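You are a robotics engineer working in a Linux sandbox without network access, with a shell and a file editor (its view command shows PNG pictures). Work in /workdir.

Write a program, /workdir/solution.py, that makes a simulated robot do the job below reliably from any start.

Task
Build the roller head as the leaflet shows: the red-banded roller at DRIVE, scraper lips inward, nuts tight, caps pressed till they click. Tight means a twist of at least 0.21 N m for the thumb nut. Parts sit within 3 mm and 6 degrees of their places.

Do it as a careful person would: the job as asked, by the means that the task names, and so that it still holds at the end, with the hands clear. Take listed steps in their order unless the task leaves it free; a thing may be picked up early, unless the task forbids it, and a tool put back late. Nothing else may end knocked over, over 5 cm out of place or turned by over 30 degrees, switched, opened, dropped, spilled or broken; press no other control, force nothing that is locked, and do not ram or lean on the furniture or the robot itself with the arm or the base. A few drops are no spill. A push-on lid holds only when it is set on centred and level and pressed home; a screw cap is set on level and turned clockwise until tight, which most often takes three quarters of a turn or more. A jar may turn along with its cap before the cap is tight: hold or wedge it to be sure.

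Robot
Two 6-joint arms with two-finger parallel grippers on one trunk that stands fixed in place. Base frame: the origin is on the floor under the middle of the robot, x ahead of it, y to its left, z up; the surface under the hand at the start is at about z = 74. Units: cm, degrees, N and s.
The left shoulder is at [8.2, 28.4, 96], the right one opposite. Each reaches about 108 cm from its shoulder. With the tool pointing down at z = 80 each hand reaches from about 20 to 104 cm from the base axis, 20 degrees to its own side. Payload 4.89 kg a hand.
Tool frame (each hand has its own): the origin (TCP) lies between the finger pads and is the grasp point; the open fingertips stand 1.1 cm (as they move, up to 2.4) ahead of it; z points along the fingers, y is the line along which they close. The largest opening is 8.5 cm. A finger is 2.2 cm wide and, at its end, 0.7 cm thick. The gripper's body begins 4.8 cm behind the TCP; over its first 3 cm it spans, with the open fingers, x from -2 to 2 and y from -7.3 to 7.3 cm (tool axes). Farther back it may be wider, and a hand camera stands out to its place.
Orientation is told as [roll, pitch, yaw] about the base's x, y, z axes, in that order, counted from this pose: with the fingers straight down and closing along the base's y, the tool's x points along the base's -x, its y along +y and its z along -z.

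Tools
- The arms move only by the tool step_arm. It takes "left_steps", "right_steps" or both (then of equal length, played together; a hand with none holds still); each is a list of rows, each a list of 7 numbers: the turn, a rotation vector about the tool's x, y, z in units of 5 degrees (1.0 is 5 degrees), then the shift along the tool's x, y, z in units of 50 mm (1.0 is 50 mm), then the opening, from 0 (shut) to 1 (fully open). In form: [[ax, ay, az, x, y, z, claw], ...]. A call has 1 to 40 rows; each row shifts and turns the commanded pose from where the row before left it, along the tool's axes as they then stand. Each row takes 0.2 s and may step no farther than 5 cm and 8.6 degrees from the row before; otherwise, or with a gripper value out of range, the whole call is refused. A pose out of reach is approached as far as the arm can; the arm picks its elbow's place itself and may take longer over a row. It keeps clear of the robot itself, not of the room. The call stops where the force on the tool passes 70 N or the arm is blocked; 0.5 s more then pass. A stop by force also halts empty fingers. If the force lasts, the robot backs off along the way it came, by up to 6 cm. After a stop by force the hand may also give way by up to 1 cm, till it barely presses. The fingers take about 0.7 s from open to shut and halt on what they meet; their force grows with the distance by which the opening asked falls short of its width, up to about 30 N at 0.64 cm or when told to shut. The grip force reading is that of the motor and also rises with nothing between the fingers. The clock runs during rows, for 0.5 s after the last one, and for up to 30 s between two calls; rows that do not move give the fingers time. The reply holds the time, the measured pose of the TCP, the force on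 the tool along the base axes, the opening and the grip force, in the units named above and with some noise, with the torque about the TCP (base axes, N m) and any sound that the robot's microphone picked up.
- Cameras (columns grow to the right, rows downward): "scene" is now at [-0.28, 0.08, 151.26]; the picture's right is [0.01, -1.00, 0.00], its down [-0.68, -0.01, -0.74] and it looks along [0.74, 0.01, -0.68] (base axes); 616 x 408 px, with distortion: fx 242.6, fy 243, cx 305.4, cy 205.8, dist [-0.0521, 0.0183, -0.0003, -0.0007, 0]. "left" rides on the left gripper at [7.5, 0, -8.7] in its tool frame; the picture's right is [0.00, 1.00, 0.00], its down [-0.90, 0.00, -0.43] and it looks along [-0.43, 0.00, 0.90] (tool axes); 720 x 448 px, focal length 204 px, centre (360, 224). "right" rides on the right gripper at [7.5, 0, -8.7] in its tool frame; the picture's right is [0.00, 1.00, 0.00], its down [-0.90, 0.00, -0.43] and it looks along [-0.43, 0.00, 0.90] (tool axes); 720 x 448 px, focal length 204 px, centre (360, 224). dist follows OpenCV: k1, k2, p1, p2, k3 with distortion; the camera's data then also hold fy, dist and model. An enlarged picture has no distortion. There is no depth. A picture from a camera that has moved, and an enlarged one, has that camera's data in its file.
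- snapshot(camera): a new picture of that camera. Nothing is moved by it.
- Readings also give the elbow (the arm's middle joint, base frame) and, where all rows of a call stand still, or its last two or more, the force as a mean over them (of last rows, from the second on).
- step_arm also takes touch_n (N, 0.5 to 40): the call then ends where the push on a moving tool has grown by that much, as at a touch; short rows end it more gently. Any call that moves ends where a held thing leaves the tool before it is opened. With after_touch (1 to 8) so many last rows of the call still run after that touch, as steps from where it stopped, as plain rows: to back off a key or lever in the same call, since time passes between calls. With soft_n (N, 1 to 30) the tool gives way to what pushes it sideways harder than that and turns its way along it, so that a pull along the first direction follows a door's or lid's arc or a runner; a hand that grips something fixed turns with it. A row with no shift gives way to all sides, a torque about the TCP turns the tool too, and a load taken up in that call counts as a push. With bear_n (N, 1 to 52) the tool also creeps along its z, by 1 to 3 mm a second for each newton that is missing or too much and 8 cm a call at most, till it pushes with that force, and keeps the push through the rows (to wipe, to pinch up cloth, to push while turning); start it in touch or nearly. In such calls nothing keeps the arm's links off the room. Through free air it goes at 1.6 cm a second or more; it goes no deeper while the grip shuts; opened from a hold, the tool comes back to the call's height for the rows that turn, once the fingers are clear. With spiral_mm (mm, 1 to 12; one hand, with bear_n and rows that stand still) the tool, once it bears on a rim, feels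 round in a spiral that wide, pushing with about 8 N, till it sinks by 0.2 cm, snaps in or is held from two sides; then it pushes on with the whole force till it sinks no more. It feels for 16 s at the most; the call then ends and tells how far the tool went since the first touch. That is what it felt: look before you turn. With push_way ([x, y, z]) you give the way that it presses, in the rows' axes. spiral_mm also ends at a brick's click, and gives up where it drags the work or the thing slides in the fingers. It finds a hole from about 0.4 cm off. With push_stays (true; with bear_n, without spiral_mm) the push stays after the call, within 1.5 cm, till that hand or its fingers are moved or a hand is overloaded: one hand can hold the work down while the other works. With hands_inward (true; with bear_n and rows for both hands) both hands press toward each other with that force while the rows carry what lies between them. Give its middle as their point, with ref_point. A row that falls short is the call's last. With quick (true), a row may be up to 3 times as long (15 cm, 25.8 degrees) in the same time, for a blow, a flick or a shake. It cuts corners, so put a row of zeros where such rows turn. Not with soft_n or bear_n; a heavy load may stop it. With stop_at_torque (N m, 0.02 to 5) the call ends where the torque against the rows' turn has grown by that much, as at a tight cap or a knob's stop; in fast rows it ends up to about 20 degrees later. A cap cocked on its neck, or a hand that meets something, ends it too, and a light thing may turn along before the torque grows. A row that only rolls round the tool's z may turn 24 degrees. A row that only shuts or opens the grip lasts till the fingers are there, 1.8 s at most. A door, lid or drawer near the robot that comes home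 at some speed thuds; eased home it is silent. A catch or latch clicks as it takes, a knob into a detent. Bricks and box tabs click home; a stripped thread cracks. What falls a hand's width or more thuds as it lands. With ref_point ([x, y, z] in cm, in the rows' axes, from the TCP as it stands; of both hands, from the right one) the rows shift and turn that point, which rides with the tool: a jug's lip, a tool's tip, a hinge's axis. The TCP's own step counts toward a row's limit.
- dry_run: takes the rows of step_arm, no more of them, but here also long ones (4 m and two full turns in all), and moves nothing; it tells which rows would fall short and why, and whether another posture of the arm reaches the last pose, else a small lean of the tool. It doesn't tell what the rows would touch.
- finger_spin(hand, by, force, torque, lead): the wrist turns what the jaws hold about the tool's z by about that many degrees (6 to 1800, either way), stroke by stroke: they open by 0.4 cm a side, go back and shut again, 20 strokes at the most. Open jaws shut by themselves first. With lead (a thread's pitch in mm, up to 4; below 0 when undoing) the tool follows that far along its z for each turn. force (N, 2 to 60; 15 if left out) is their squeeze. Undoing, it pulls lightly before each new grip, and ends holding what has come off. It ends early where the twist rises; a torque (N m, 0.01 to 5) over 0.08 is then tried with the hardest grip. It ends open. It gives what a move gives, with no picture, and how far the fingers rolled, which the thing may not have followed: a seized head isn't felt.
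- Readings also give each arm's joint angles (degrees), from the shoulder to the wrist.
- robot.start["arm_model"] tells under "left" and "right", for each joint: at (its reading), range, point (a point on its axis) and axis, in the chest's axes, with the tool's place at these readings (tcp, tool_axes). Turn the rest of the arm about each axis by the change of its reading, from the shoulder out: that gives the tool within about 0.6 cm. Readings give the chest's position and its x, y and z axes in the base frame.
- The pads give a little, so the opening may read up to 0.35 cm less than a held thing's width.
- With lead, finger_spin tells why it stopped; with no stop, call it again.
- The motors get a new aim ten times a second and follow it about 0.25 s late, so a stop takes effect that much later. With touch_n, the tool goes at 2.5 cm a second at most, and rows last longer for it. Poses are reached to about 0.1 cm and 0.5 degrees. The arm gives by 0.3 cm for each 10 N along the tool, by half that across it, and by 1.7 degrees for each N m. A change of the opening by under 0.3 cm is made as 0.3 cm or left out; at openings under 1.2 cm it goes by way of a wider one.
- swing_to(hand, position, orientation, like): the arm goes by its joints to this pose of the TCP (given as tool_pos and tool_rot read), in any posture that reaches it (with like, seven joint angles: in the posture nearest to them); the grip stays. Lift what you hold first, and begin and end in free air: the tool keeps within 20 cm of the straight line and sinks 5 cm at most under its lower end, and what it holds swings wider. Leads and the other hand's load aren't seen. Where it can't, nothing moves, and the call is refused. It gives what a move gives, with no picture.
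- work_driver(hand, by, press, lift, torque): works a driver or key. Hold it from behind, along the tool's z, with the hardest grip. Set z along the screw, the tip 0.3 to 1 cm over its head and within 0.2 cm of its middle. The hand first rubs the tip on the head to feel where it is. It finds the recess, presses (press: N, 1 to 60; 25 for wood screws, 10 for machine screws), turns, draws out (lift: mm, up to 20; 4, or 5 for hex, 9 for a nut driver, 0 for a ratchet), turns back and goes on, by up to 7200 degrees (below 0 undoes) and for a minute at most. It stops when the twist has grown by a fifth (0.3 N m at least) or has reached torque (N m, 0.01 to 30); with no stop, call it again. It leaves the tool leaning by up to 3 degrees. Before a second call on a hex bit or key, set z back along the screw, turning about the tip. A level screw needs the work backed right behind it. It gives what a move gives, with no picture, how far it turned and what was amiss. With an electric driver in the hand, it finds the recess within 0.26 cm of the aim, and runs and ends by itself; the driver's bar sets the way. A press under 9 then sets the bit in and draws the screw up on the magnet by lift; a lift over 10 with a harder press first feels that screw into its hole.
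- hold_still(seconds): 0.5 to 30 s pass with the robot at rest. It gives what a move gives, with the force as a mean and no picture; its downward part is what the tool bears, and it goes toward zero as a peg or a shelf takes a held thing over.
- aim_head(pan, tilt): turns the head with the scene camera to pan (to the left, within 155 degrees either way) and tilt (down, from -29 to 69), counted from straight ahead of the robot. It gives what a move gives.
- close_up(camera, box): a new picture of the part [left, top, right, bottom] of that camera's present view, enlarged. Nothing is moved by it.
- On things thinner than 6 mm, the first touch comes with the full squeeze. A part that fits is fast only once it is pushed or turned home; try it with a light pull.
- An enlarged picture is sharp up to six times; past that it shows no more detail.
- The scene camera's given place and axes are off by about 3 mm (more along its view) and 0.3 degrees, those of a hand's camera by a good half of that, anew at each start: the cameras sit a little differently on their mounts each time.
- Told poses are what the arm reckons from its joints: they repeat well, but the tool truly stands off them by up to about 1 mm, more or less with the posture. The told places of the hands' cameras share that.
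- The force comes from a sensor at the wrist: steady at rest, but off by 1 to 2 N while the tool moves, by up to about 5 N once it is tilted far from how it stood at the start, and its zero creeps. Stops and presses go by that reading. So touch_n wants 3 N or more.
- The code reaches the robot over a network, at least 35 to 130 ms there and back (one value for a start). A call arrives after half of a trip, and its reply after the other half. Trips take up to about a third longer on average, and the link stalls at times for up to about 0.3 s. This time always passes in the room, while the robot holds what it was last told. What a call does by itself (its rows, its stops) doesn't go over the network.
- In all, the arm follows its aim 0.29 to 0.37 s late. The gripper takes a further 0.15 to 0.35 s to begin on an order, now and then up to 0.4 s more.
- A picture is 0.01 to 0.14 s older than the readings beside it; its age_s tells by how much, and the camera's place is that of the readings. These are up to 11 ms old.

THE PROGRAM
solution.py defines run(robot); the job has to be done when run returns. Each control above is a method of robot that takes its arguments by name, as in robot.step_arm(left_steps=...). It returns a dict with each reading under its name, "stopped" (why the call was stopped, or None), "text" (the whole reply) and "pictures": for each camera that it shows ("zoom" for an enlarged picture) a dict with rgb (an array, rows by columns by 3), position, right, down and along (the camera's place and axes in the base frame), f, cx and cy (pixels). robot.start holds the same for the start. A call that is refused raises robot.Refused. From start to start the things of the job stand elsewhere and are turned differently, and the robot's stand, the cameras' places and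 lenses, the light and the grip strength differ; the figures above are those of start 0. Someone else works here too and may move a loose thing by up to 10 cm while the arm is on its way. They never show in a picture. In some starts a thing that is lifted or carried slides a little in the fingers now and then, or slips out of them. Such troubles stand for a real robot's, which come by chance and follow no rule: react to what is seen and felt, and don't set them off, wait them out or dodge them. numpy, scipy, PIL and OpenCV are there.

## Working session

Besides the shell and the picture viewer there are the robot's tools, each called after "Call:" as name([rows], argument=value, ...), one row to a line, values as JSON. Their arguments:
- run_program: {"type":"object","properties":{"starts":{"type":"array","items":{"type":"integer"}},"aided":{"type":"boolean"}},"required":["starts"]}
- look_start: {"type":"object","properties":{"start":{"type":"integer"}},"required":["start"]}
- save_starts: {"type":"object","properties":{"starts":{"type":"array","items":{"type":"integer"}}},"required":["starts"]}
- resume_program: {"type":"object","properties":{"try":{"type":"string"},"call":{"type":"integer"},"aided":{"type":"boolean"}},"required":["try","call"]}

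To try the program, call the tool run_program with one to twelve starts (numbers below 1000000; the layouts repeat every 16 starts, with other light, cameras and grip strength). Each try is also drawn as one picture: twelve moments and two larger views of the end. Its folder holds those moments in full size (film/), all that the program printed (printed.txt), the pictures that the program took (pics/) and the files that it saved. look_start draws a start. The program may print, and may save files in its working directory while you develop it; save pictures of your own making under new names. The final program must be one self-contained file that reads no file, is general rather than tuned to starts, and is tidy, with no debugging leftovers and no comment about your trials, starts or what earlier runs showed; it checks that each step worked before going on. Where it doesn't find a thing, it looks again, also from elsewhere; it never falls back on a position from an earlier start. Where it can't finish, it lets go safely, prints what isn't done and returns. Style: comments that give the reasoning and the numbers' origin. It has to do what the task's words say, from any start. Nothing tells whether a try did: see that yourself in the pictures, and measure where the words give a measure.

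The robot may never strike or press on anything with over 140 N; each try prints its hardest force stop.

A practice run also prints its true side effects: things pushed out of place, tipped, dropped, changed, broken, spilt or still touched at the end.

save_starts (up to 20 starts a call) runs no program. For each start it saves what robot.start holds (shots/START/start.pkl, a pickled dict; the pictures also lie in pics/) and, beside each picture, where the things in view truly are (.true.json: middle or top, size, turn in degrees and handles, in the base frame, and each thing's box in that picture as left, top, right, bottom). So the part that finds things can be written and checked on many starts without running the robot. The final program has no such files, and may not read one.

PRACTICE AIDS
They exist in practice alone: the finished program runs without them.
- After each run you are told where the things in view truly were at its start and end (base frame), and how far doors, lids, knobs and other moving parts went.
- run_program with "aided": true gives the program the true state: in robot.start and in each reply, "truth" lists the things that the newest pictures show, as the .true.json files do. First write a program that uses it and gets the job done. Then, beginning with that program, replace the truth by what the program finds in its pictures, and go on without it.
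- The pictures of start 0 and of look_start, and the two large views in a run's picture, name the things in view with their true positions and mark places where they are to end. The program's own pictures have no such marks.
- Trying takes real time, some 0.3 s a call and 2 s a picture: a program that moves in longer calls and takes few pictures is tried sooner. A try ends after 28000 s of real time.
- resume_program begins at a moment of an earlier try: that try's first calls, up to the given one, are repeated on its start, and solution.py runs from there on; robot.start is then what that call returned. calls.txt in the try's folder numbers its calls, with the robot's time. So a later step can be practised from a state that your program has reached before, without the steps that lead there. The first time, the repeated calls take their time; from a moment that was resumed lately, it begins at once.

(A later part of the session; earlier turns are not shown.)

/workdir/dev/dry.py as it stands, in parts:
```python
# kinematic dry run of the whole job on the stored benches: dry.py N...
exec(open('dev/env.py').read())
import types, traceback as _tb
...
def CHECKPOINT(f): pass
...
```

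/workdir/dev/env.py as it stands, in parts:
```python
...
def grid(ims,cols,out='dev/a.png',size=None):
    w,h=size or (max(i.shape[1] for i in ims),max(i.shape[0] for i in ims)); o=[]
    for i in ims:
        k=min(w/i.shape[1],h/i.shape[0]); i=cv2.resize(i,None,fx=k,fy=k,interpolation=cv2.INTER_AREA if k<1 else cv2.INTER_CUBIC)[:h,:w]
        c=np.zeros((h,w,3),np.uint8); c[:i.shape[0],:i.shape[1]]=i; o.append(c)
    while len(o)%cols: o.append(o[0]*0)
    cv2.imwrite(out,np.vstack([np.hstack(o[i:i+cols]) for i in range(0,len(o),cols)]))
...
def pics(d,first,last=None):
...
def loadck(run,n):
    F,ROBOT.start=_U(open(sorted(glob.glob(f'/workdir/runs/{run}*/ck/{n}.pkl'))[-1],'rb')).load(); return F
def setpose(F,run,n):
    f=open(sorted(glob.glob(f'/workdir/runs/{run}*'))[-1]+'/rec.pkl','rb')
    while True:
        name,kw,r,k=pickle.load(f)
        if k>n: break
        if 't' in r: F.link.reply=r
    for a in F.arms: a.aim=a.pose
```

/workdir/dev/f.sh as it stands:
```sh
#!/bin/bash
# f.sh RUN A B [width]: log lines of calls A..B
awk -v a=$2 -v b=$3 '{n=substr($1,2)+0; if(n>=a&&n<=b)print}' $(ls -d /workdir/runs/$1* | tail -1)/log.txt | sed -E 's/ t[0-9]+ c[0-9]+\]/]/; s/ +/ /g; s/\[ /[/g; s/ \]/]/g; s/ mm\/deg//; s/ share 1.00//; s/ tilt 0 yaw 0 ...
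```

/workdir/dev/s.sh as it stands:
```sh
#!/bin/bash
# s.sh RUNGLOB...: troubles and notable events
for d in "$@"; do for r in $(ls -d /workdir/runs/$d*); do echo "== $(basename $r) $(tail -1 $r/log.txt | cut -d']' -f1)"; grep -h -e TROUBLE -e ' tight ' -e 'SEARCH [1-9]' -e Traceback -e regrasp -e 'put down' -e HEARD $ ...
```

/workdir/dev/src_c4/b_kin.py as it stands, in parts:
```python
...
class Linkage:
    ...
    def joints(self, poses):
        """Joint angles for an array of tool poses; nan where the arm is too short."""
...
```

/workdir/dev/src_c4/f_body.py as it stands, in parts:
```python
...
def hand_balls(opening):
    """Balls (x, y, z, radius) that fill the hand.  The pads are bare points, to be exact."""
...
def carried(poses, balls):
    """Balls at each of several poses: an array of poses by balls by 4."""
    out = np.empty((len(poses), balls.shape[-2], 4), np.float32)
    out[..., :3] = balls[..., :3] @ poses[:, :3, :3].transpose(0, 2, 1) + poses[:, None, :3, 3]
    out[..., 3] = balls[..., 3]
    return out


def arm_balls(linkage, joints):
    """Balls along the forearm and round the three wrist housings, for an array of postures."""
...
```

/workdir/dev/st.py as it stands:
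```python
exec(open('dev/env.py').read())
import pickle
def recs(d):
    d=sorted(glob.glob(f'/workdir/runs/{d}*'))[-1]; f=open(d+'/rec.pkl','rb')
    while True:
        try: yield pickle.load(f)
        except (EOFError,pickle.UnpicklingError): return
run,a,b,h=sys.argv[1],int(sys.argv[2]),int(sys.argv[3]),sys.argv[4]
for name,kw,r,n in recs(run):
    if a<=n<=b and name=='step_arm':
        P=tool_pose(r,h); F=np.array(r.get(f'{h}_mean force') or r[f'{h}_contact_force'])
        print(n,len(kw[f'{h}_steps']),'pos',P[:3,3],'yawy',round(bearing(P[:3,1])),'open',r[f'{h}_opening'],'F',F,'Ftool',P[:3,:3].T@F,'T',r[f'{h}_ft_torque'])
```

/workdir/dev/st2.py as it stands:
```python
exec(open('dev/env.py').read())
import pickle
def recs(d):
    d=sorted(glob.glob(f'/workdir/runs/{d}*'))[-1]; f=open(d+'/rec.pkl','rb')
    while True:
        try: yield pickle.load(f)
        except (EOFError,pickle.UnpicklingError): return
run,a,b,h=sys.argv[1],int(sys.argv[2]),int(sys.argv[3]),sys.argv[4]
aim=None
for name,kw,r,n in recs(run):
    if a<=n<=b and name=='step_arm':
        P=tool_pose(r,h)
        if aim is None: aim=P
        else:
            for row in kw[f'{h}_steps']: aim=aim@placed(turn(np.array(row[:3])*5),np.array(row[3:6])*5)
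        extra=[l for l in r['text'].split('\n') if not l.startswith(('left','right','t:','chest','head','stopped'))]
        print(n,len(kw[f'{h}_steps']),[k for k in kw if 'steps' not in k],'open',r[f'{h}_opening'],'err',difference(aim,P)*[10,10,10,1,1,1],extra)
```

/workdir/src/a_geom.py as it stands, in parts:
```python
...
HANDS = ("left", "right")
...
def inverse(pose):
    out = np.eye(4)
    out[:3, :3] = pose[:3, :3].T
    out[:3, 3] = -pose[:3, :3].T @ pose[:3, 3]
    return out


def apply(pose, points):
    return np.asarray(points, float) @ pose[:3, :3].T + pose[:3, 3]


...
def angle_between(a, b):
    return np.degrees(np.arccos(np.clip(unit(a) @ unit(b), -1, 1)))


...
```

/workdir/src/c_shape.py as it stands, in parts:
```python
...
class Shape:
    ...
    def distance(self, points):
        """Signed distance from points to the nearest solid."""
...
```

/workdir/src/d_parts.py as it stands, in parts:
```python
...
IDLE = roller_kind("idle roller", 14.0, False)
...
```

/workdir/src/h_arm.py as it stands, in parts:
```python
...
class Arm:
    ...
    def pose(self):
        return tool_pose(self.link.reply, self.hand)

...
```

Call:
run_program(starts=[48,50,51,53,55,60,61,62])

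```text
start 48: the program ran to its end; ended at 1399 s after 775 calls; force stops 0; side effects: none; picture: runs/019_start48/film.png
truly, at the start (base frame, cm): roller head frame middle [83.6, 3.6, 81.3], turned -92.0 degrees; bronze bush middle [74.9, 47.8, 74.9], turned -94.0 degrees; bronze bush middle [76.9, 16.8, 74.9], turned -173.0 degrees; bronze bush middle [78.1, 38.8, 75.7], turned 80.0 degrees; bronze bush middle [69.4, 28.9, 74.9], turned -98.0 degrees; idle roller middle [90.1, 44.8, 82.3], turned 27.0 degrees; roller scraper middle [84.2, 39.6, 79.6], turned -90.0 degrees; nylon gear middle [70.9, 4.6, 74.7], turned 125.0 degrees; drive roller middle [101.7, 35.9, 82.2], turned 124.0 degrees; roller scraper middle [83.8, 34.2, 79.6], turned 28.0 degrees; nylon gear middle [85.2, -25.8, 75.5], turned -80.0 degrees; bearing plate middle [93.7, -24.5, 76.3], turned -90.0 degrees; chain sprocket middle [83.8, -44.3, 74.7], turned 35.0 degrees; thumb nut middle [78.7, -14.6, 75.6], turned -32.0 degrees; green shaft cap middle [68.8, -24.3, 74.7], turned 66.0 degrees; thumb nut middle [75.5, -5.0, 74.8], turned 2.0 degrees
truly, at the end (base frame, cm): roller head frame middle [83.6, 3.6, 81.3], turned -92.0 degrees; bronze bush middle [83.5, 1.0, 87.1], turned -124.0 degrees; bronze bush middle [83.7, 6.2, 76.1], turned 154.0 degrees; bronze bush middle [83.7, 6.2, 87.1], turned 18.0 degrees; bronze bush middle [83.5, 1.0, 76.1], turned -131.0 degrees; idle roller middle [83.7, 6.2, 82.9], turned -17.0 degrees; roller scraper middle [83.3, -3.5, 81.0], turned 88.0 degrees; nylon gear middle [83.7, 6.2, 88.7], turned 74.0 degrees; drive roller middle [83.5, 1.0, 83.6], turned 108.0 degrees; roller scraper middle [83.9, 10.8, 81.0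], turned -92.0 degrees; nylon gear middle [83.5, 1.0, 88.7], turned 23.0 degrees; bearing plate middle [83.6, 3.6, 86.7], turned -92.0 degrees; chain sprocket middle [83.5, 1.0, 90.1], turned 108.0 degrees; thumb nut middle [83.3, -4.4, 88.0], turned 29.0 degrees; green shaft cap middle [83.7, 6.2, 90.2], turned 108.0 degrees; thumb nut middle [83.9, 11.6, 88.0], turned -44.0 degrees
Trouble: the fingers missed the bush.
The roller head is built.

start 50: the program ran to its end; ended at 1375 s after 729 calls; force stops 0; side effects: none; picture: runs/019_start50/film.png
truly, at the start (base frame, cm): roller head frame middle [76.6, 0.1, 81.3], turned 151.0 degrees; bronze bush middle [77.2, 37.0, 75.7], turned -96.0 degrees; bronze bush middle [98.4, 30.7, 74.9], turned -111.0 degrees; bronze bush middle [76.4, 21.1, 75.7], turned -143.0 degrees; bronze bush middle [64.2, 32.9, 74.9], turned 7.0 degrees; idle roller middle [95.7, 41.6, 81.5], turned -109.0 degrees; roller scraper middle [79.3, 44.4, 78.8], turned 22.0 degrees; nylon gear middle [89.3, -51.1, 74.7], turned 154.0 degrees; drive roller middle [97.2, 15.6, 76.5], turned -173.0 degrees; roller scraper middle [75.7, 31.3, 79.6], turned 89.0 degrees; nylon gear middle [78.2, -34.4, 75.5], turned -11.0 degrees; bearing plate middle [88.7, -29.5, 76.3], turned -90.0 degrees; chain sprocket middle [69.5, -40.0, 75.5], turned 9.0 degrees; thumb nut middle [72.8, -12.2, 74.8], turned 37.0 degrees; green shaft cap middle [64.0, -30.7, 74.7], turned 102.0 degrees; thumb nut middle [62.6, -22.7, 74.8], turned -53.0 degrees
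truly, at the end (base frame, cm): roller head frame middle [76.6, 0.1, 81.3], turned 151.0 degrees; bronze bush middle [74.3, 1.4, 87.1], turned -79.0 degrees; bronze bush middle [78.9, -1.1, 87.1], turned -139.0 degrees; bronze bush middle [74.3, 1.4, 76.1], turned -171.0 degrees; bronze bush middle [78.9, -1.2, 76.1], turned 24.0 degrees; idle roller middle [78.8, -1.2, 82.9], turned -149.0 degrees; roller scraper middle [82.8, -3.3, 81.0], turned 151.0 degrees; nylon gear middle [74.3, 1.4, 88.7], turned -168.0 degrees; drive roller middle [74.3, 1.4, 83.6], turned -164.0 degrees; roller scraper middle [70.4, 3.5, 81.0], turned -28.0 degrees; nylon gear middle [78.8, -1.2, 88.7], turned -59.0 degrees; bearing plate middle [76.6, 0.1, 86.7], turned -29.0 degrees; chain sprocket middle [74.4, 1.4, 90.1], turned 16.0 degrees; thumb nut middle [69.6, 3.9, 88.0], turned 10.0 degrees; green shaft cap middle [78.8, -1.2, 90.2], turned 88.0 degrees; thumb nut middle [83.6, -3.7, 88.0], turned -61.0 degrees
The roller head is built.

start 51: the program ran to its end; ended at 731 s after 509 calls; force stops 0; side effects: none; picture: runs/019_start51/film.png
truly, at the start (base frame, cm): roller head frame middle [80.7, -12.8, 81.3], turned -176.0 degrees; bronze bush middle [64.3, -1.0, 74.9], turned 52.0 degrees; bronze bush middle [76.2, 5.5, 75.7], turned -68.0 degrees; bronze bush middle [73.1, 18.9, 75.7], turned 120.0 degrees; bronze bush middle [80.3, 32.2, 74.9], turned 101.0 degrees; idle roller middle [97.4, 16.9, 81.5], turned 180.0 degrees; roller scraper middle [85.4, 28.5, 79.6], turned -78.0 degrees; nylon gear middle [92.5, -24.2, 75.1], turned 115.0 degrees; drive roller middle [93.0, -7.0, 76.5], turned -166.0 degrees; roller scraper middle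 [84.5, 13.1, 79.6], turned 113.0 degrees; nylon gear middle [81.0, -40.9, 75.5], turned -75.0 degrees; bearing plate middle [88.7, -39.5, 76.3], turned -90.0 degrees; chain sprocket middle [83.9, -55.3, 74.7], turned 160.0 degrees; thumb nut middle [65.3, -21.4, 74.8], turned 174.0 degrees; green shaft cap middle [73.5, -41.1, 75.5], turned 18.0 degrees; thumb nut middle [64.5, -32.2, 74.8], turned -66.0 degrees
truly, at the end (base frame, cm): roller head frame middle [80.7, -12.8, 81.3], turned -176.0 degrees; bronze bush middle [80.8, -10.1, 77.3], turned 49.0 degrees; bronze bush middle [78.1, -12.9, 76.1], turned -62.0 degrees; bronze bush middle [83.3, -12.6, 76.1], turned 43.0 degrees; bronze bush middle [78.0, -12.9, 87.1], turned 76.0 degrees; idle roller middle [83.2, -12.6, 82.9], turned -176.0 degrees; roller scraper middle [87.8, -12.3, 81.0], turned -176.0 degrees; nylon gear middle [92.5, -24.2, 75.1], turned 115.0 degrees; drive roller middle [78.0, -12.9, 83.6], turned 57.0 degrees; roller scraper middle [73.6, -13.3, 81.0], turned 4.0 degrees; nylon gear middle [81.0, -40.9, 75.5], turned -75.0 degrees; bearing plate middle [80.6, -12.7, 86.7], turned 4.0 degrees; chain sprocket middle [83.9, -55.3, 74.7], turned 160.0 degrees; thumb nut middle [65.3, -21.4, 74.8], turned 174.0 degrees; green shaft cap middle [73.5, -41.1, 75.5], turned 18.0 degrees; thumb nut middle [64.5, -32.2, 74.8], turned -66.0 degrees
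Trouble: the bush slipped out of the fingers.
Trouble: no way to take the bush.
Not done: bush at the IDLE end, nut at the DRIVE end, nut at the IDLE end, gear at the IDLE end, gear at the DRIVE end, sprocket at the DRIVE end, red cap at the DRIVE end, green cap at the IDLE end.

start 53: the program ran to its end; ended at 1403 s after 781 calls; force stops 0; side effects: none; picture: runs/019_start53/film.png
truly, at the start (base frame, cm): roller head frame middle [79.0, 8.8, 81.3], turned 73.0 degrees; bronze bush middle [70.7, 56.6, 74.9], turned -60.0 degrees; bronze bush middle [92.6, 14.0, 74.9], turned -142.0 degrees; bronze bush middle [105.2, 41.7, 74.9], turned 50.0 degrees; bronze bush middle [67.4, 19.2, 74.9], turned 8.0 degrees; idle roller middle [92.8, 47.5, 82.3], turned -90.0 degrees; roller scraper middle [83.0, 47.4, 79.6], turned -84.0 degrees; nylon gear middle [92.6, -0.9, 74.7], turned -80.0 degrees; drive roller middle [101.4, 38.9, 76.5], turned -65.0 degrees; roller scraper middle [76.5, 43.1, 79.6], turned 23.0 degrees; nylon gear middle [80.9, -22.1, 75.5], turned -92.0 degrees; bearing plate middle [90.9, -22.0, 76.3], turned -92.0 degrees; chain sprocket middle [82.6, -32.3, 75.5], turned 104.0 degrees; thumb nut middle [65.0, -7.3, 74.8], turned -170.0 degrees; green shaft cap middle [74.4, -22.4, 75.5], turned 0.0 degrees; thumb nut middle [70.2, -18.7, 75.6], turned 162.0 degrees
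truly, at the end (base frame, cm): roller head frame middle [79.0, 8.8, 81.3], turned 73.0 degrees; bronze bush middle [79.7, 11.3, 87.1], turned -106.0 degrees; bronze bush middle [79.7, 11.3, 76.1], turned -159.0 degrees; bronze bush middle [78.3, 6.3, 87.1], turned 48.0 degrees; bronze bush middle [78.2, 6.3, 76.1], turned 7.0 degrees; idle roller middle [78.3, 6.3, 82.9], turned -108.0 degrees; roller scraper middle [81.1, 15.6, 81.0], turned -106.0 degrees; nylon gear middle [78.3, 6.3, 88.7], turned -18.0 degrees; drive roller middle [79.7, 11.3, 83.6], turned -121.0 degrees; roller scraper middle [76.9, 2.0, 81.0], turned 73.0 degrees; nylon gear middle [79.7, 11.3, 88.7], turned -27.0 degrees; bearing plate middle [79.0, 8.8, 86.7], turned -106.0 degrees; chain sprocket middle [79.7, 11.3, 90.1], turned 148.0 degrees; thumb nut middle [76.7, 1.1, 88.0], turned 177.0 degrees; green shaft cap middle [78.3, 6.3, 90.2], turned 71.0 degrees; thumb nut middle [81.3, 16.5, 88.0], turned 166.0 degrees
The roller head is built.

start 55: the program ran to its end; ended at 1380 s after 754 calls; force stops 0; side effects: none; picture: runs/019_start55/film.png
truly, at the start (base frame, cm): roller head frame middle [81.7, -3.8, 81.3], turned -89.0 degrees; bronze bush middle [64.2, 13.2, 74.9], turned 39.0 degrees; bronze bush middle [96.0, 3.4, 74.9], turned 83.0 degrees; bronze bush middle [66.4, 35.9, 74.9], turned -36.0 degrees; bronze bush middle [65.3, 24.1, 74.9], turned 87.0 degrees; idle roller middle [106.9, 39.3, 76.5], turned -58.0 degrees; roller scraper middle [86.3, 34.7, 79.6], turned 83.0 degrees; nylon gear middle [69.7, 0.9, 74.7], turned 116.0 degrees; drive roller middle [101.7, 30.1, 76.5], turned 20.0 degrees; roller scraper middle [78.7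, 27.7, 79.6], turned -143.0 degrees; nylon gear middle [79.1, -37.7, 75.5], turned -88.0 degrees; bearing plate middle [89.1, -36.9, 76.3], turned -88.0 degrees; chain sprocket middle [71.1, -51.3, 75.3], turned -26.0 degrees; thumb nut middle [68.5, -10.1, 74.8], turned -179.0 degrees; green shaft cap middle [62.0, -31.1, 74.7], turned 75.0 degrees; thumb nut middle [70.5, -34.7, 75.6], turned -88.0 degrees
truly, at the end (base frame, cm): roller head frame middle [81.7, -3.5, 81.3], turned -89.0 degrees; bronze bush middle [81.6, -0.9, 76.1], turned 46.0 degrees; bronze bush middle [81.7, -6.1, 76.1], turned 83.0 degrees; bronze bush middle [81.6, -0.9, 87.1], turned -112.0 degrees; bronze bush middle [81.7, -6.1, 87.1], turned 59.0 degrees; idle roller middle [81.6, -0.9, 82.9], turned -75.0 degrees; roller scraper middle [81.8, -10.6, 81.0], turned 90.0 degrees; nylon gear middle [81.6, -0.9, 88.7], turned -165.0 degrees; drive roller middle [81.7, -6.1, 83.6], turned -135.0 degrees; roller scraper middle [81.6, 3.6, 81.0], turned -89.0 degrees; nylon gear middle [81.7, -6.1, 88.7], turned -46.0 degrees; bearing plate middle [81.7, -3.6, 86.7], turned -88.0 degrees; chain sprocket middle [81.7, -6.1, 90.1], turned 46.0 degrees; thumb nut middle [81.5, 4.5, 88.0], turned 174.0 degrees; green shaft cap middle [81.6, -0.9, 90.2], turned 0.0 degrees; thumb nut middle [81.8, -11.5, 88.0], turned -99.0 degrees
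Trouble: the bush is no longer where it was.
The roller head is built.

start 60: the program ran to its end; ended at 1359 s after 812 calls; force stops 0; side effects: none; picture: runs/019_start60/film.png
truly, at the start (base frame, cm): roller head frame middle [84.5, 7.9, 81.3], turned -158.0 degrees; bronze bush middle [72.7, 21.0, 74.9], turned -154.0 degrees; bronze bush middle [96.2, 56.1, 74.9], turned -113.0 degrees; bronze bush middle [69.7, 28.8, 74.9], turned 69.0 degrees; bronze bush middle [78.6, 57.8, 74.9], turned 67.0 degrees; idle roller middle [101.5, 43.8, 81.5], turned 81.0 degrees; roller scraper middle [90.3, 56.4, 75.9], turned -13.0 degrees; nylon gear middle [101.4, -22.7, 75.1], turned -96.0 degrees; drive roller middle [94.8, 28.6, 83.0], turned -26.0 degrees; roller scraper middle [87.7, 39.8, 79.6], turned -4.0 degrees; nylon gear middle [81.4, -22.8, 75.5], turned 115.0 degrees; bearing plate middle [93.7, -19.5, 76.3], turned -90.0 degrees; chain sprocket middle [83.7, -12.5, 75.5], turned 34.0 degrees; thumb nut middle [69.7, -1.1, 74.8], turned 49.0 degrees; green shaft cap middle [70.4, -24.4, 74.7], turned -46.0 degrees; thumb nut middle [71.4, -19.8, 75.1], turned 161.0 degrees
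truly, at the end (base frame, cm): roller head frame middle [84.5, 7.9, 81.3], turned -158.0 degrees; bronze bush middle [82.0, 6.9, 76.1], turned -177.0 degrees; bronze bush middle [86.9, 8.9, 76.1], turned 51.0 degrees; bronze bush middle [82.0, 6.9, 87.1], turned 30.0 degrees; idle roller middle [86.9, 8.9, 82.9], turned 97.0 degrees; roller scraper middle [91.1, 10.5, 81.0], turned -158.0 degrees; nylon gear middle [86.9, 8.9, 88.7], turned -83.0 degrees; drive roller middle [82.0, 6.9, 83.6], turned -38.0 degrees; roller scraper middle [77.9, 5.2, 81.0], turned 22.0 degrees; nylon gear middle [82.0, 6.9, 88.7], turned 139.0 degrees; bearing plate middle [84.4, 7.8, 86.7], turned -157.0 degrees; chain sprocket middle [82.0, 6.9, 90.1], turned 52.0 degrees; thumb nut middle [77.1, 4.8, 88.0], turned 31.0 degrees; green shaft cap middle [86.9, 8.9, 90.2], turned -25.0 degrees; thumb nut middle [91.9, 10.9, 88.0], turned -34.0 degrees; red shaft cap middle [82.0, 6.9, 91.6], turned 48.0 degrees
The roller head is built.

start 61: the program ran to its end; ended at 1865 s after 1160 calls; force stops 0; side effects: none; picture: runs/019_start61/film.png
truly, at the start (base frame, cm): roller head frame middle [86.9, 9.6, 81.3], turned 12.0 degrees; bronze bush middle [95.4, 51.0, 75.7], turned 38.0 degrees; bronze bush middle [80.7, 20.3, 74.9], turned -9.0 degrees; bronze bush middle [84.7, 51.0, 75.7], turned 7.0 degrees; bronze bush middle [105.1, 11.4, 74.9], turned -174.0 degrees; idle roller middle [94.7, 30.4, 77.3], turned 17.0 degrees; roller scraper middle [76.6, 42.7, 79.6], turned 178.0 degrees; nylon gear middle [80.0, -12.5, 75.3], turned 30.0 degrees; drive roller middle [79.8, 28.1, 77.3], turned 106.0 degrees; roller scraper middle [85.6,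 38.6, 79.6], turned 24.0 degrees; nylon gear middle [94.1, -23.1, 75.5], turned 76.0 degrees; bearing plate middle [102.0, -22.3, 76.3], turned -91.0 degrees; chain sprocket middle [76.1, -24.3, 74.7], turned -83.0 degrees; thumb nut middle [76.6, -2.4, 74.8], turned -108.0 degrees; green shaft cap middle [85.6, -25.8, 75.5], turned 166.0 degrees; thumb nut middle [82.0, -19.7, 75.6], turned 19.0 degrees
truly, at the end (base frame, cm): roller head frame middle [86.9, 9.6, 81.3], turned 12.0 degrees; bronze bush middle [84.4, 9.1, 87.1], turned 9.0 degrees; bronze bush middle [84.4, 9.0, 76.1], turned -12.0 degrees; bronze bush middle [89.5, 10.1, 87.1], turned -101.0 degrees; idle roller middle [84.4, 9.1, 82.9], turned 127.0 degrees; roller scraper middle [93.9, 11.0, 81.0], turned -168.0 degrees; nylon gear middle [84.4, 9.1, 88.7], turned -145.0 degrees; drive roller middle [89.5, 10.1, 83.6], turned 16.0 degrees; roller scraper middle [79.9, 8.0, 81.0], turned 12.0 degrees; nylon gear middle [89.5, 10.1, 88.7], turned 110.0 degrees; bearing plate middle [86.9, 9.6, 86.7], turned -168.0 degrees; chain sprocket middle [89.5, 10.1, 90.1], turned -75.0 degrees; thumb nut middle [79.1, 7.9, 88.0], turned -109.0 degrees; green shaft cap middle [84.4, 9.1, 90.2], turned -174.0 degrees; thumb nut middle [94.7, 11.3, 88.0], turned 37.0 degrees; red shaft cap middle [89.5, 10.1, 91.6], turned 149.0 degrees
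Trouble: no way to take the nut.
Trouble: the gear is no longer where it was.
The roller head is built.

start 62: the program ran to its end; ended at 1375 s after 826 calls; force stops 0; side effects: none; picture: runs/019_start62/film.png
truly, at the start (base frame, cm): roller head frame middle [81.6, -0.6, 81.3], turned -178.0 degrees; bronze bush middle [90.7, 37.3, 74.9], turned -160.0 degrees; bronze bush middle [81.6, 37.8, 74.9], turned -76.0 degrees; bronze bush middle [77.2, -13.5, 74.9], turned -155.0 degrees; bronze bush middle [96.2, -9.6, 74.9], turned 62.0 degrees; idle roller middle [102.6, 28.3, 81.5], turned -75.0 degrees; roller scraper middle [81.1, 30.3, 79.6], turned -103.0 degrees; nylon gear middle [79.0, -55.0, 74.7], turned -127.0 degrees; drive roller middle [89.3, 11.7, 83.0], turned 109.0 degrees; roller scraper middle [85.4, 18.9, 79.6], turned -81.0 degrees; nylon gear middle [83.7, -35.0, 75.5], turned -90.0 degrees; bearing plate middle [93.7, -34.5, 76.3], turned -90.0 degrees; chain sprocket middle [91.5, -17.2, 74.7], turned 159.0 degrees; thumb nut middle [68.7, -9.1, 74.8], turned -118.0 degrees; green shaft cap middle [70.9, -38.0, 74.9], turned 55.0 degrees; thumb nut middle [68.0, -33.8, 74.8], turned 66.0 degrees
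truly, at the end (base frame, cm): roller head frame middle [81.7, -0.6, 81.3], turned -178.0 degrees; bronze bush middle [84.3, -0.5, 87.1], turned 79.0 degrees; bronze bush middle [79.1, -0.6, 87.1], turned -90.0 degrees; bronze bush middle [79.1, -0.6, 76.1], turned -137.0 degrees; bronze bush middle [84.3, -0.5, 76.1], turned 79.0 degrees; idle roller middle [84.3, -0.5, 82.9], turned -73.0 degrees; roller scraper middle [88.8, -0.3, 81.0], turned -178.0 degrees; nylon gear middle [79.1, -0.6, 88.7], turned -92.0 degrees; drive roller middle [79.1, -0.6, 83.6], turned 93.0 degrees; roller scraper middle [74.6, -0.8, 81.0], turned 2.0 degrees; nylon gear middle [84.3, -0.5, 88.7], turned -73.0 degrees; bearing plate middle [81.6, -0.6, 86.7], turned -178.0 degrees; chain sprocket middle [79.1, -0.6, 90.1], turned -177.0 degrees; thumb nut middle [73.7, -0.8, 88.0], turned -125.0 degrees; green shaft cap middle [84.3, -0.5, 90.2], turned 91.0 degrees; thumb nut middle [89.7, -0.3, 88.0], turned 103.0 degrees
The roller head is built.
```

```bash
cd /workdir; dev/s.sh 019_
```

```text
== 019_start48 [775 t1399 c54
[281] TROUBLE the fingers missed the bush 
[474] tight [0.26, 0.34, 0.35] 0.13
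[619] tight [0.29, 0.32, 0.32] 0.11
== 019_start50 [729 t1375 c57
[435] tight [0.29, 0.30, 0.30] 0.04
[574] tight [0.24, 0.30, 0.32] 0.16
== 019_start51 [509 t731 c82
[75] TROUBLE the bush slipped out of the fingers 
[135] put down 0.0 [ 0.49 0.07 0.43 -0.15 0.1 0.13] [-0.97 0.56 -2.62]
[200] SEARCH 1
[203] SEARCH 2
[206] SEARCH 3
[278] put down 0.0 [-0.06 0.27 -0.33 -0.29 -0.04 0. ] [-0.17 -0.03 1.89]
x16 [372] TROUBLE no way to take the bush 
== 019_start53 [781 t1403 c58
[108] put down 0.0 [ 0. -0.42 -0.39 0.04 0.03 0.19] [ 0.23 -0.29 0.37]
[462] tight [0.27, 0.30, 0.30] 0.08
[625] tight [0.28, 0.32, 0.33] 0.09
== 019_start55 [754 t1380 c66
[36] TROUBLE the bush is no longer where it was 
[148] put down 0.0 [-0.13 0.37 0.41 -0.09 0.05 -0.21] [-0.37 0.89 -2.94]
[181] SEARCH 1
[460] tight [0.23, 0.30, 0.32] 0.11
[595] tight [0.24, 0.36, 0.38] 0.09
== 019_start60 [812 t1359 c55
[182] put down 0.0 [-0.33 -0.08 0.32 0.12 0.28 0.29] [ 0.52 -0.48 -0.25]
[454] tight [0.27, 0.32, 0.37] 0.09
[646] tight [0.29, 0.30, 0.36] 0.09
== 019_start61 [1160 t1865 c98
[160] SEARCH 1
[163] SEARCH 2
[254] put down 1.0 [-0.28 -0.11 5.54 0.21 -0.14 -0.01] [-0.39 0.39 -0.78]
[506] tight [0.27, 0.31, 0.35] 0.09
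[507] TROUBLE no way to take the nut 
[916] tight [0.29, 0.30, 0.38] 0.16
x4 [948] TROUBLE the gear is no longer where it was 
[1080] put down 0.0 [ 0.38 -0.65 0.27 0.1 -0.14 0.09] [ 0.52 -0.04 1.11]
== 019_start62 [826 t1375 c59
[272] put down 0.0 [-0.06 -0.12 -0.43 0.22 0.16 0.05] [-0.17 0.56 -0.14]
[446] tight [0.29, 0.32, 0.36] 0.11
[675] tight [0.28, 0.31, 0.37] 0.15
```

View /workdir/runs/019_start51/film.png

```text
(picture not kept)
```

```bash
cd /workdir; g(){ dev/f.sh $1 $2 $3 140 | grep -v -e ' red ' -e CHECK -e settle "${@:4}"; echo; }; g 019_start48 270 281 -e 'review [sngr]'; g 019_start55 33 36; g 019_start55 172 186; g 019_start61 150 168; g 019_start51 60 77 -e review
```

```text
[271] review bush [74.92 47.82 75.01] tilt 0 yaw -0 score 0.71 colour 0.89 worth 11.1 moved [0.02 0.01 0.01]
[272] measure bush score 0.74 [0. 0.24 -0.31 -0.2 0.08 0.]
[278] at [0.17 -0.19 0.75 -0.17 -0.04 -0.12]
[279] gripped 0.0 2.6 [-0.09 -0.41 -0.38] 25.9
[281] TROUBLE the fingers missed the bush 

[33] MOVE bush right bush at the IDLE end 2.6 lean 0
[36] review gear [69.64 0.93 74.6] tilt 0 yaw 25 score 0.89 colour 0.80 worth 25.2 moved [0.02 -0. -0.]
[36] review bush [61.44 13.17 74.8] tilt 99 yaw -178 score 0.12 colour 0.00 worth -5.8 moved [-2.78 -0.09 -0.26]
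[36] bush [64.38 4.11 75.02] score 0.81 colour 0.80 worth 14.2
[36] bush [64.38 4.11 75.02] score 0.81 colour 0.80 worth 14.1
[36] bush [64.38 4.11 75.02] score 0.81 colour 0.80 worth 14.1
[36] TROUBLE the bush is no longer where it was 

[174] measure idle roller score 0.78 share 0.99 [0.01 0.01 -0.03 0.01 -0.01 0.08]
[178] lowered [0.41 -0.54 6.71 -0. -0.17 0.01] [-1.1 -0.4 0.59] [0.25 -0.05 0.01] False
[178] SEARCH 0
[181] lowered [0.61 -0.42 6.18 0.2 -0.24 -0.13] [-0.16 -1.13 1.36] [0.35 0.1 -0.09] False
[181] SEARCH 1
[182] STOP stopped in row 2 (left hand): it sank and bears again, or is held from two sides; the commanded pose is now the measured one
[182] stopped in row 2 (left hand): it sank and bears again, or is held from two sides; the commanded pose is now the measured one ['the lef
[184] lowered [-0.22 1.29 -0.38 2.39 -0.06 -1.26] [-1.05 -0.06 7.89] [0.01 -0.08 0.02] False

[153] lowered [-0.28 -0.13 22.98 0.14 -0.14 -0.19] [-0.14 0.3 -0.24] [-0.03 -0.08 -0.14] False
[153] SEARCH 0
[156] lowered [-1.54 0.32 21.55 0.17 -0.03 0.1] [-3.07 0.23 2.48] [-0.05 -0.08 -0.09] False
[160] lowered [-1.65 0.38 21.45 0.22 -0.03 0.09] [-0.72 0.35 0.55] [-0.01 -0.06 -0.11] False
[160] SEARCH 1
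[161] STOP stopped in row 2 (left hand): it sank and bears again, or is held from two sides; the commanded pose is now the measured one
[161] stopped in row 2 (left hand): it sank and bears again, or is held from two sides; the commanded pose is now the measured one ['the lef
[163] lowered [-3.29 -0.52 15.78 -0.16 0.12 -1.01] [0. 0.09 0.59] [-0.02 -0.12 -0.15] False
[163] SEARCH 2
[164] STOP stopped in row 2 (left hand): it sank and bears again, or is held from two sides; the commanded pose is now the measured one
[164] stopped in row 2 (left hand): it sank and bears again, or is held from two sides; the commanded pose is now the measured one ['the lef
[166] lowered [-2.93 -1.72 0.08 0.2 0.16 -4.41] [-0.7 0.59 6.52] [0. -0.03 -0.12] False

[61] MOVE bush right bush at the IDLE end 1.0 lean 0
[65] measure bush score 0.80 [-0.54 -0.11 0.54 -0.19 0.57 -0.]
[70] at [0.21 -0.06 -0.19 -0.02 0.08 0.17]
[71] gripped 2.55 2.6 [-0.16 0.66 0.41] 33.8
[73] measure bush score 0.77 share 0.79 [0.18 -0. 0.22 0.09 -0.42 0.]
[75] TROUBLE the bush slipped out of the fingers 
```

```bash
cd /workdir; dev/f.sh 019_start61 130 153 140 | grep -v -e ' red ' -e review; python dev/st2.py 019_start61 150 166 left | sed -E 's/ +/ /g; s/\[ /[/g; s/ \]/]/g' | cut -c1-260; python dev/st.py 019_start61 150 166 left | sed -E 's/ +/ /g; s/\[ /[/g; s/ \]/]/g' | cut -c1-260
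```

```text
[130] gripped 4.91 5.0 [0.41 -0.08 0.65] 38.5
[132] measure idle roller score 0.73 share 0.71 [1.03 1.07 -2. -1.06 -0.34 0.]
[134] measure idle roller score 0.71 share 0.72 [0.52 0.15 0. 0.26 -0.12 -0.58]
[136] measure frame score 0.71 share 0.72 [0.34 -0.68 0.24 -0.06 0.03 0.08]
[136] measure frame score 0.82 share 0.49 [0.33 -0.68 0.34 -0.11 -0.01 0.11]
[139] measure idle roller score 0.71 share 0.51 [-0.19 -0.23 -0.03 -0.08 0.16 0.98]
[140] settle [0.22 -0.05 -1.97 0.12 -0.04 -0.19]
[141] settle [1.12 0.35 0.43 0.12 -0.04 -0.19]
[142] settle [-0.78 0.45 0.23 0.12 -0.04 -0.19]
[145] lowered [-0.25 -0.71 22.82 0.15 -0.24 -0.19] [-2.6 0.7 0.15] [-0.04 -0.13 -0.18] False
[149] lowered [-0.23 -0.21 22.92 0.1 -0.25 -0.27] [-2.97 -0.1 0.25] [-0.02 -0.18 -0.16] False
[153] lowered [-0.28 -0.13 22.98 0.14 -0.14 -0.19] [-0.14 0.3 -0.24] [-0.03 -0.08 -0.14] False
[153] SEARCH 0
150 1 [] open 4.91 err [0. 0. 0. 0. 0. 0.] []
151 2 [] open 4.91 err [-0.2 -0.1 -0.3 0. 0. 0.] []
152 11 ['touch_n'] open 4.91 err [0.11 -0.01 -24.77 0. 0. 0.] []
153 3 [] open 4.91 err [-0.19 0.09 -25.17 0. 0. 0.] []
154 3 [] open 4.91 err [0.28 0.1 -28.8 0.21 -0.37 -0.04] []
155 9 ['touch_n'] open 4.91 err [1.11 0.38 -48.19 0.35 -0.55 0.13] []
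156 3 [] open 4.91 err [0.91 -0.12 -48.49 -0.04 -0.11 -0.29] []
157 1 [] open 4.91 err [0.45 -0.09 -48.45 -0.04 -0.11 -0.29] []
158 2 [] open 4.91 err [0.45 -0.09 -48.45 -0.04 -0.11 -0.29] []
159 8 ['touch_n'] open 4.91 err [0.6 -0.01 -68.31 -0.07 -0.21 -0.27] []
160 3 [] open 4.91 err [0.6 -0.01 -68.31 -0.09 -0.11 -0.27] []
161 2 ['bear_n', 'spiral_mm', 'push_way'] open 4.91 err [2. -0.01 -62.71 0.35 -0.25 0.81] ['the left tool went since the first touch: [-0.17, 0.04, -0.56]']
162 8 ['touch_n'] open 4.91 err [2.23 0.08 -81.56 0.3 -0.26 0.83] []
163 3 [] open 4.91 err [2.23 0.08 -81.56 0.3 -0.26 0.83] []
164 2 ['bear_n', 'spiral_mm', 'push_way'] open 4.91 err [1.93 0.58 -65.86 -0.08 -0.21 4.23] ['the left tool went since the first touch: [0.09, -0.07, -1.55]']
165 2 ['touch_n'] open 4.91 err [1.91 0.59 -69. -0.08 -0.21 4.23] []
166 3 [] open 4.91 err [1.91 0.59 -69. -0.07 -0.31 4.23] []
150 1 pos [82.37 8.77 85.36] yawy 99 open 4.91 F [-4.3 0.4 -4.1] Ftool [5.67 1.04 -1.49] T [-0.02, -0.17, -0.11]
151 2 pos [82.39 8.78 85.39] yawy 99 open 4.91 F [-3.27 0.47 -3.75] Ftool [4.84 0.95 -0.78] T [-0.04, -0.1, -0.13]
152 11 pos [82.36 8.78 85.33] yawy 99 open 4.91 F [-3.3 1.3 -3.9] Ftool [4.92 1.78 -0.62] T [-0.04, -0.08, -0.15]
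153 3 pos [82.39 8.77 85.37] yawy 99 open 4.91 F [-2.39 1.03 -3.81] Ftool [4.4 1.37 0.07] T [-0.03, -0.08, -0.14]
154 3 pos [82.34 8.77 85.28] yawy 99 open 4.91 F [-3.4 0.9 6.5] Ftool [-3.88 1.42 -6.13] T [-0.1, 0.34, -0.12]
155 9 pos [82.26 8.75 85.2] yawy 99 open 4.91 F [-4.3 0.5 -1.2] Ftool [3.2 1.15 -2.93] T [-0.01, 0.0, -0.09]
156 3 pos [82.28 8.8 85.23] yawy 99 open 4.91 F [-5.32 0.96 -1.09] Ftool [3.57 1.79 -3.81] T [-0.05, -0.08, -0.09]
157 1 pos [82.28 8.8 85.23] yawy 99 open 4.91 F [-5.6 1.4 -1.3] Ftool [3.86 2.26 -3.87] T [-0.08, -0.07, -0.15]
158 2 pos [82.28 8.8 85.23] yawy 99 open 4.91 F [-5.6 1.31 -1.13] Ftool [3.72 2.18 -3.97] T [-0.06, -0.06, -0.13]
159 8 pos [82.27 8.8 85.22] yawy 99 open 4.91 F [-2.8 1. -1.3] Ftool [2.47 1.42 -1.56] T [-0.05, 0.03, -0.13]
160 3 pos [82.27 8.8 85.22] yawy 99 open 4.91 F [-2.97 1.08 -3.02] Ftool [4.02 1.52 -0.81] T [-0.01, -0.06, -0.11]
161 2 pos [82.13 8.8 84.66] yawy 98 open 4.91 F [-4.08 0.47 4.45] Ftool [-1.75 1.03 -5.71] T [0.0, -0.17, -0.11]
162 8 pos [82.12 8.8 84.66] yawy 98 open 4.91 F [-2. 0.3 -1.9] Ftool [2.63 0.58 -0.67] T [0.0, -0.09, -0.09]
163 3 pos [82.12 8.8 84.66] yawy 98 open 4.91 F [-2.25 0.82 -2.98] Ftool [3.64 1.13 -0.26] T [-0.02, -0.12, -0.15]
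164 2 pos [82.15 8.75 83.09] yawy 95 open 4.91 F [-4.16 1.15 3.22] Ftool [-0.66 1.5 -5.13] T [-0.04, -0.15, -0.12]
165 2 pos [82.15 8.75 83.09] yawy 95 open 4.91 F [-2.8 1. 3.1] Ftool [-1.25 1.24 -3.92] T [0.03, 0.07, -0.1]
166 3 pos [82.15 8.75 83.09] yawy 95 open 4.91 F [-2.95 1.32 2.95] Ftool [-1.05 1.57 -3.95] T [0.0, -0.03, -0.12]
```

```bash
cd /workdir; cat > dev/t.py <<'E'
exec(open('dev/env.py').read())
def near(run,ck,n,hand,kind):
    F=loadck(run,ck); setpose(F,run,n); arm=F.arms[HANDS.index(hand)]
    balls=carried(arm.pose[None],hand_balls(round(arm.opening,1)))[0]
    ab=arm_balls(arm.linkage,arm.linkage.joints(arm.pose[None]))[0]
    print(run,n,'lean',angle_between(arm.pose[:3,2],-Z))
    for t in F.bench.things:
        if t.kind is kind: continue
        d=t.kind.shape.distance(apply(inverse(t.pose),balls[:,:3]))-balls[:,3]; i=d.argmin()
        e=(t.kind.shape.distance(apply(inverse(t.pose),ab[:,:3]))-ab[:,3]).min()
        if min(d[i],e)<1.5: print('  ',t.kind.name,round(d[i],2),hand_balls(round(arm.opening,1))[i],'arm',round(e,1))
import re
for run,n in (('019_start61',153),('019_start55',178)):
    L=open(glob.glob(f'runs/{run}/log.txt')[0]).read()
    ck=max(k for k in map(int,re.findall(r'\[(\d+) t\d+ c\d+\] CHECKPOINT',L)) if k<n)
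    print([l for l in L.split('\n') if l.startswith(f'[{ck} ') and 'MOVE' in l])
    near(run,ck,n,'left',IDLE)
grid(pics('019_start61',[135,136,139])+pics('019_start55',169,174)[-3:],3,size=(480,300))
E
python dev/t.py
```

```text
['[119 t218 c34] MOVE idle roller left idle roller at the IDLE end 9.3 lean 38']
019_start61 153 lean 59.10083563936599
   frame 1.12 [ 1.3  -2.57 -4.13  0.65] arm 12.2
['[155 t280 c39] MOVE idle roller left idle roller at the IDLE end 6.6 lean 50']
019_start55 178 lean 39.80041895958238
   frame 0.66 [-2.   0.  -7.9  1.7] arm 11.5
```

View /workdir/dev/a.png

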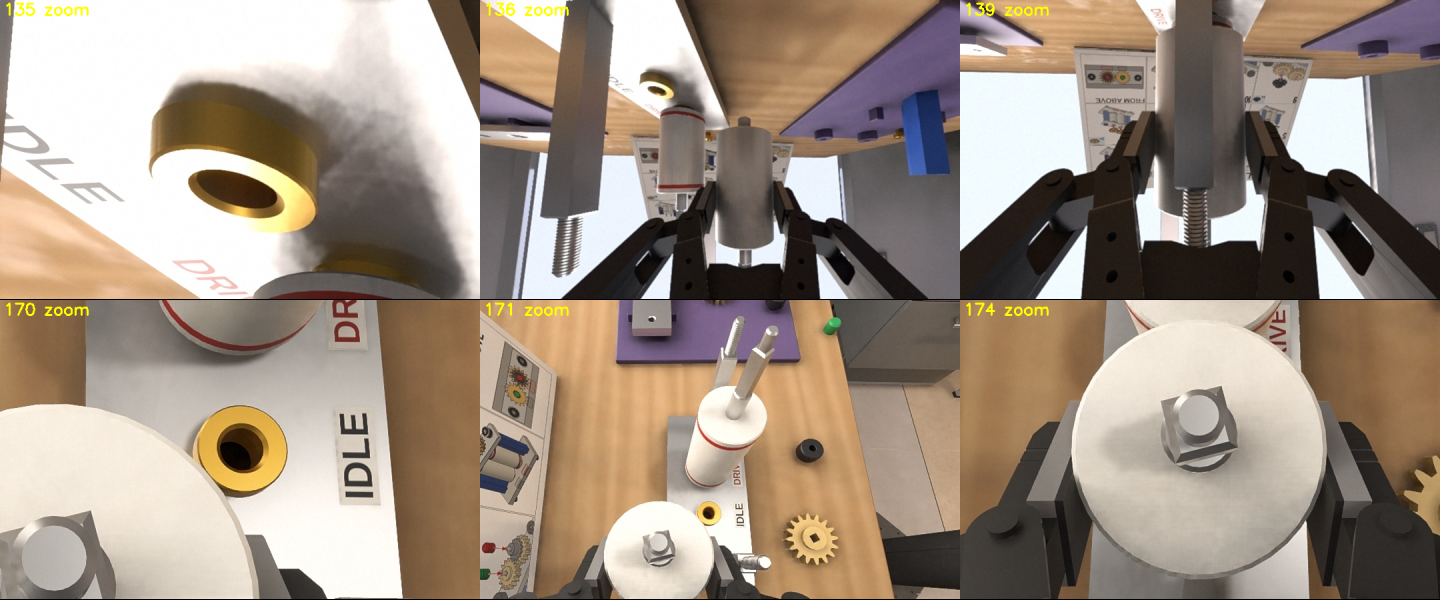

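```bash
cd /workdir; wc -l src/*.py; cat dev/build.sh; ls runs | tail -20
```

```text
   108 src/a_geom.py
    78 src/b_kin.py
   197 src/c_shape.py
   209 src/d_parts.py
   188 src/e_view.py
    79 src/f_body.py
   127 src/g_bench.py
   277 src/h_arm.py
    41 src/i_head.py
   284 src/j_find.py
   191 src/k_eyes.py
   336 src/l_plan.py
    54 src/m_seats.py
   387 src/n_work.py
  2556 total
#!/bin/bash
# build.sh final | build.sh [extra files after src, e.g. experiments]
cd /workdir
if [ "$1" = final ]; then cat src/*.py | grep -v -e '^ *LOG(' -e '# DEV$' > solution.py
else cat src/*.py "$@" dev/rec.py > solution.py; fi
python -m py_compile solution.py && wc -l solution.py
012_start0
013_start0
014_start0
015_start0
016_start0
017_start0
018_start32
018_start33
018_start34
018_start36
018_start44
018_start46
019_start48
019_start50
019_start51
019_start53
019_start55
019_start60
019_start61
019_start62
```

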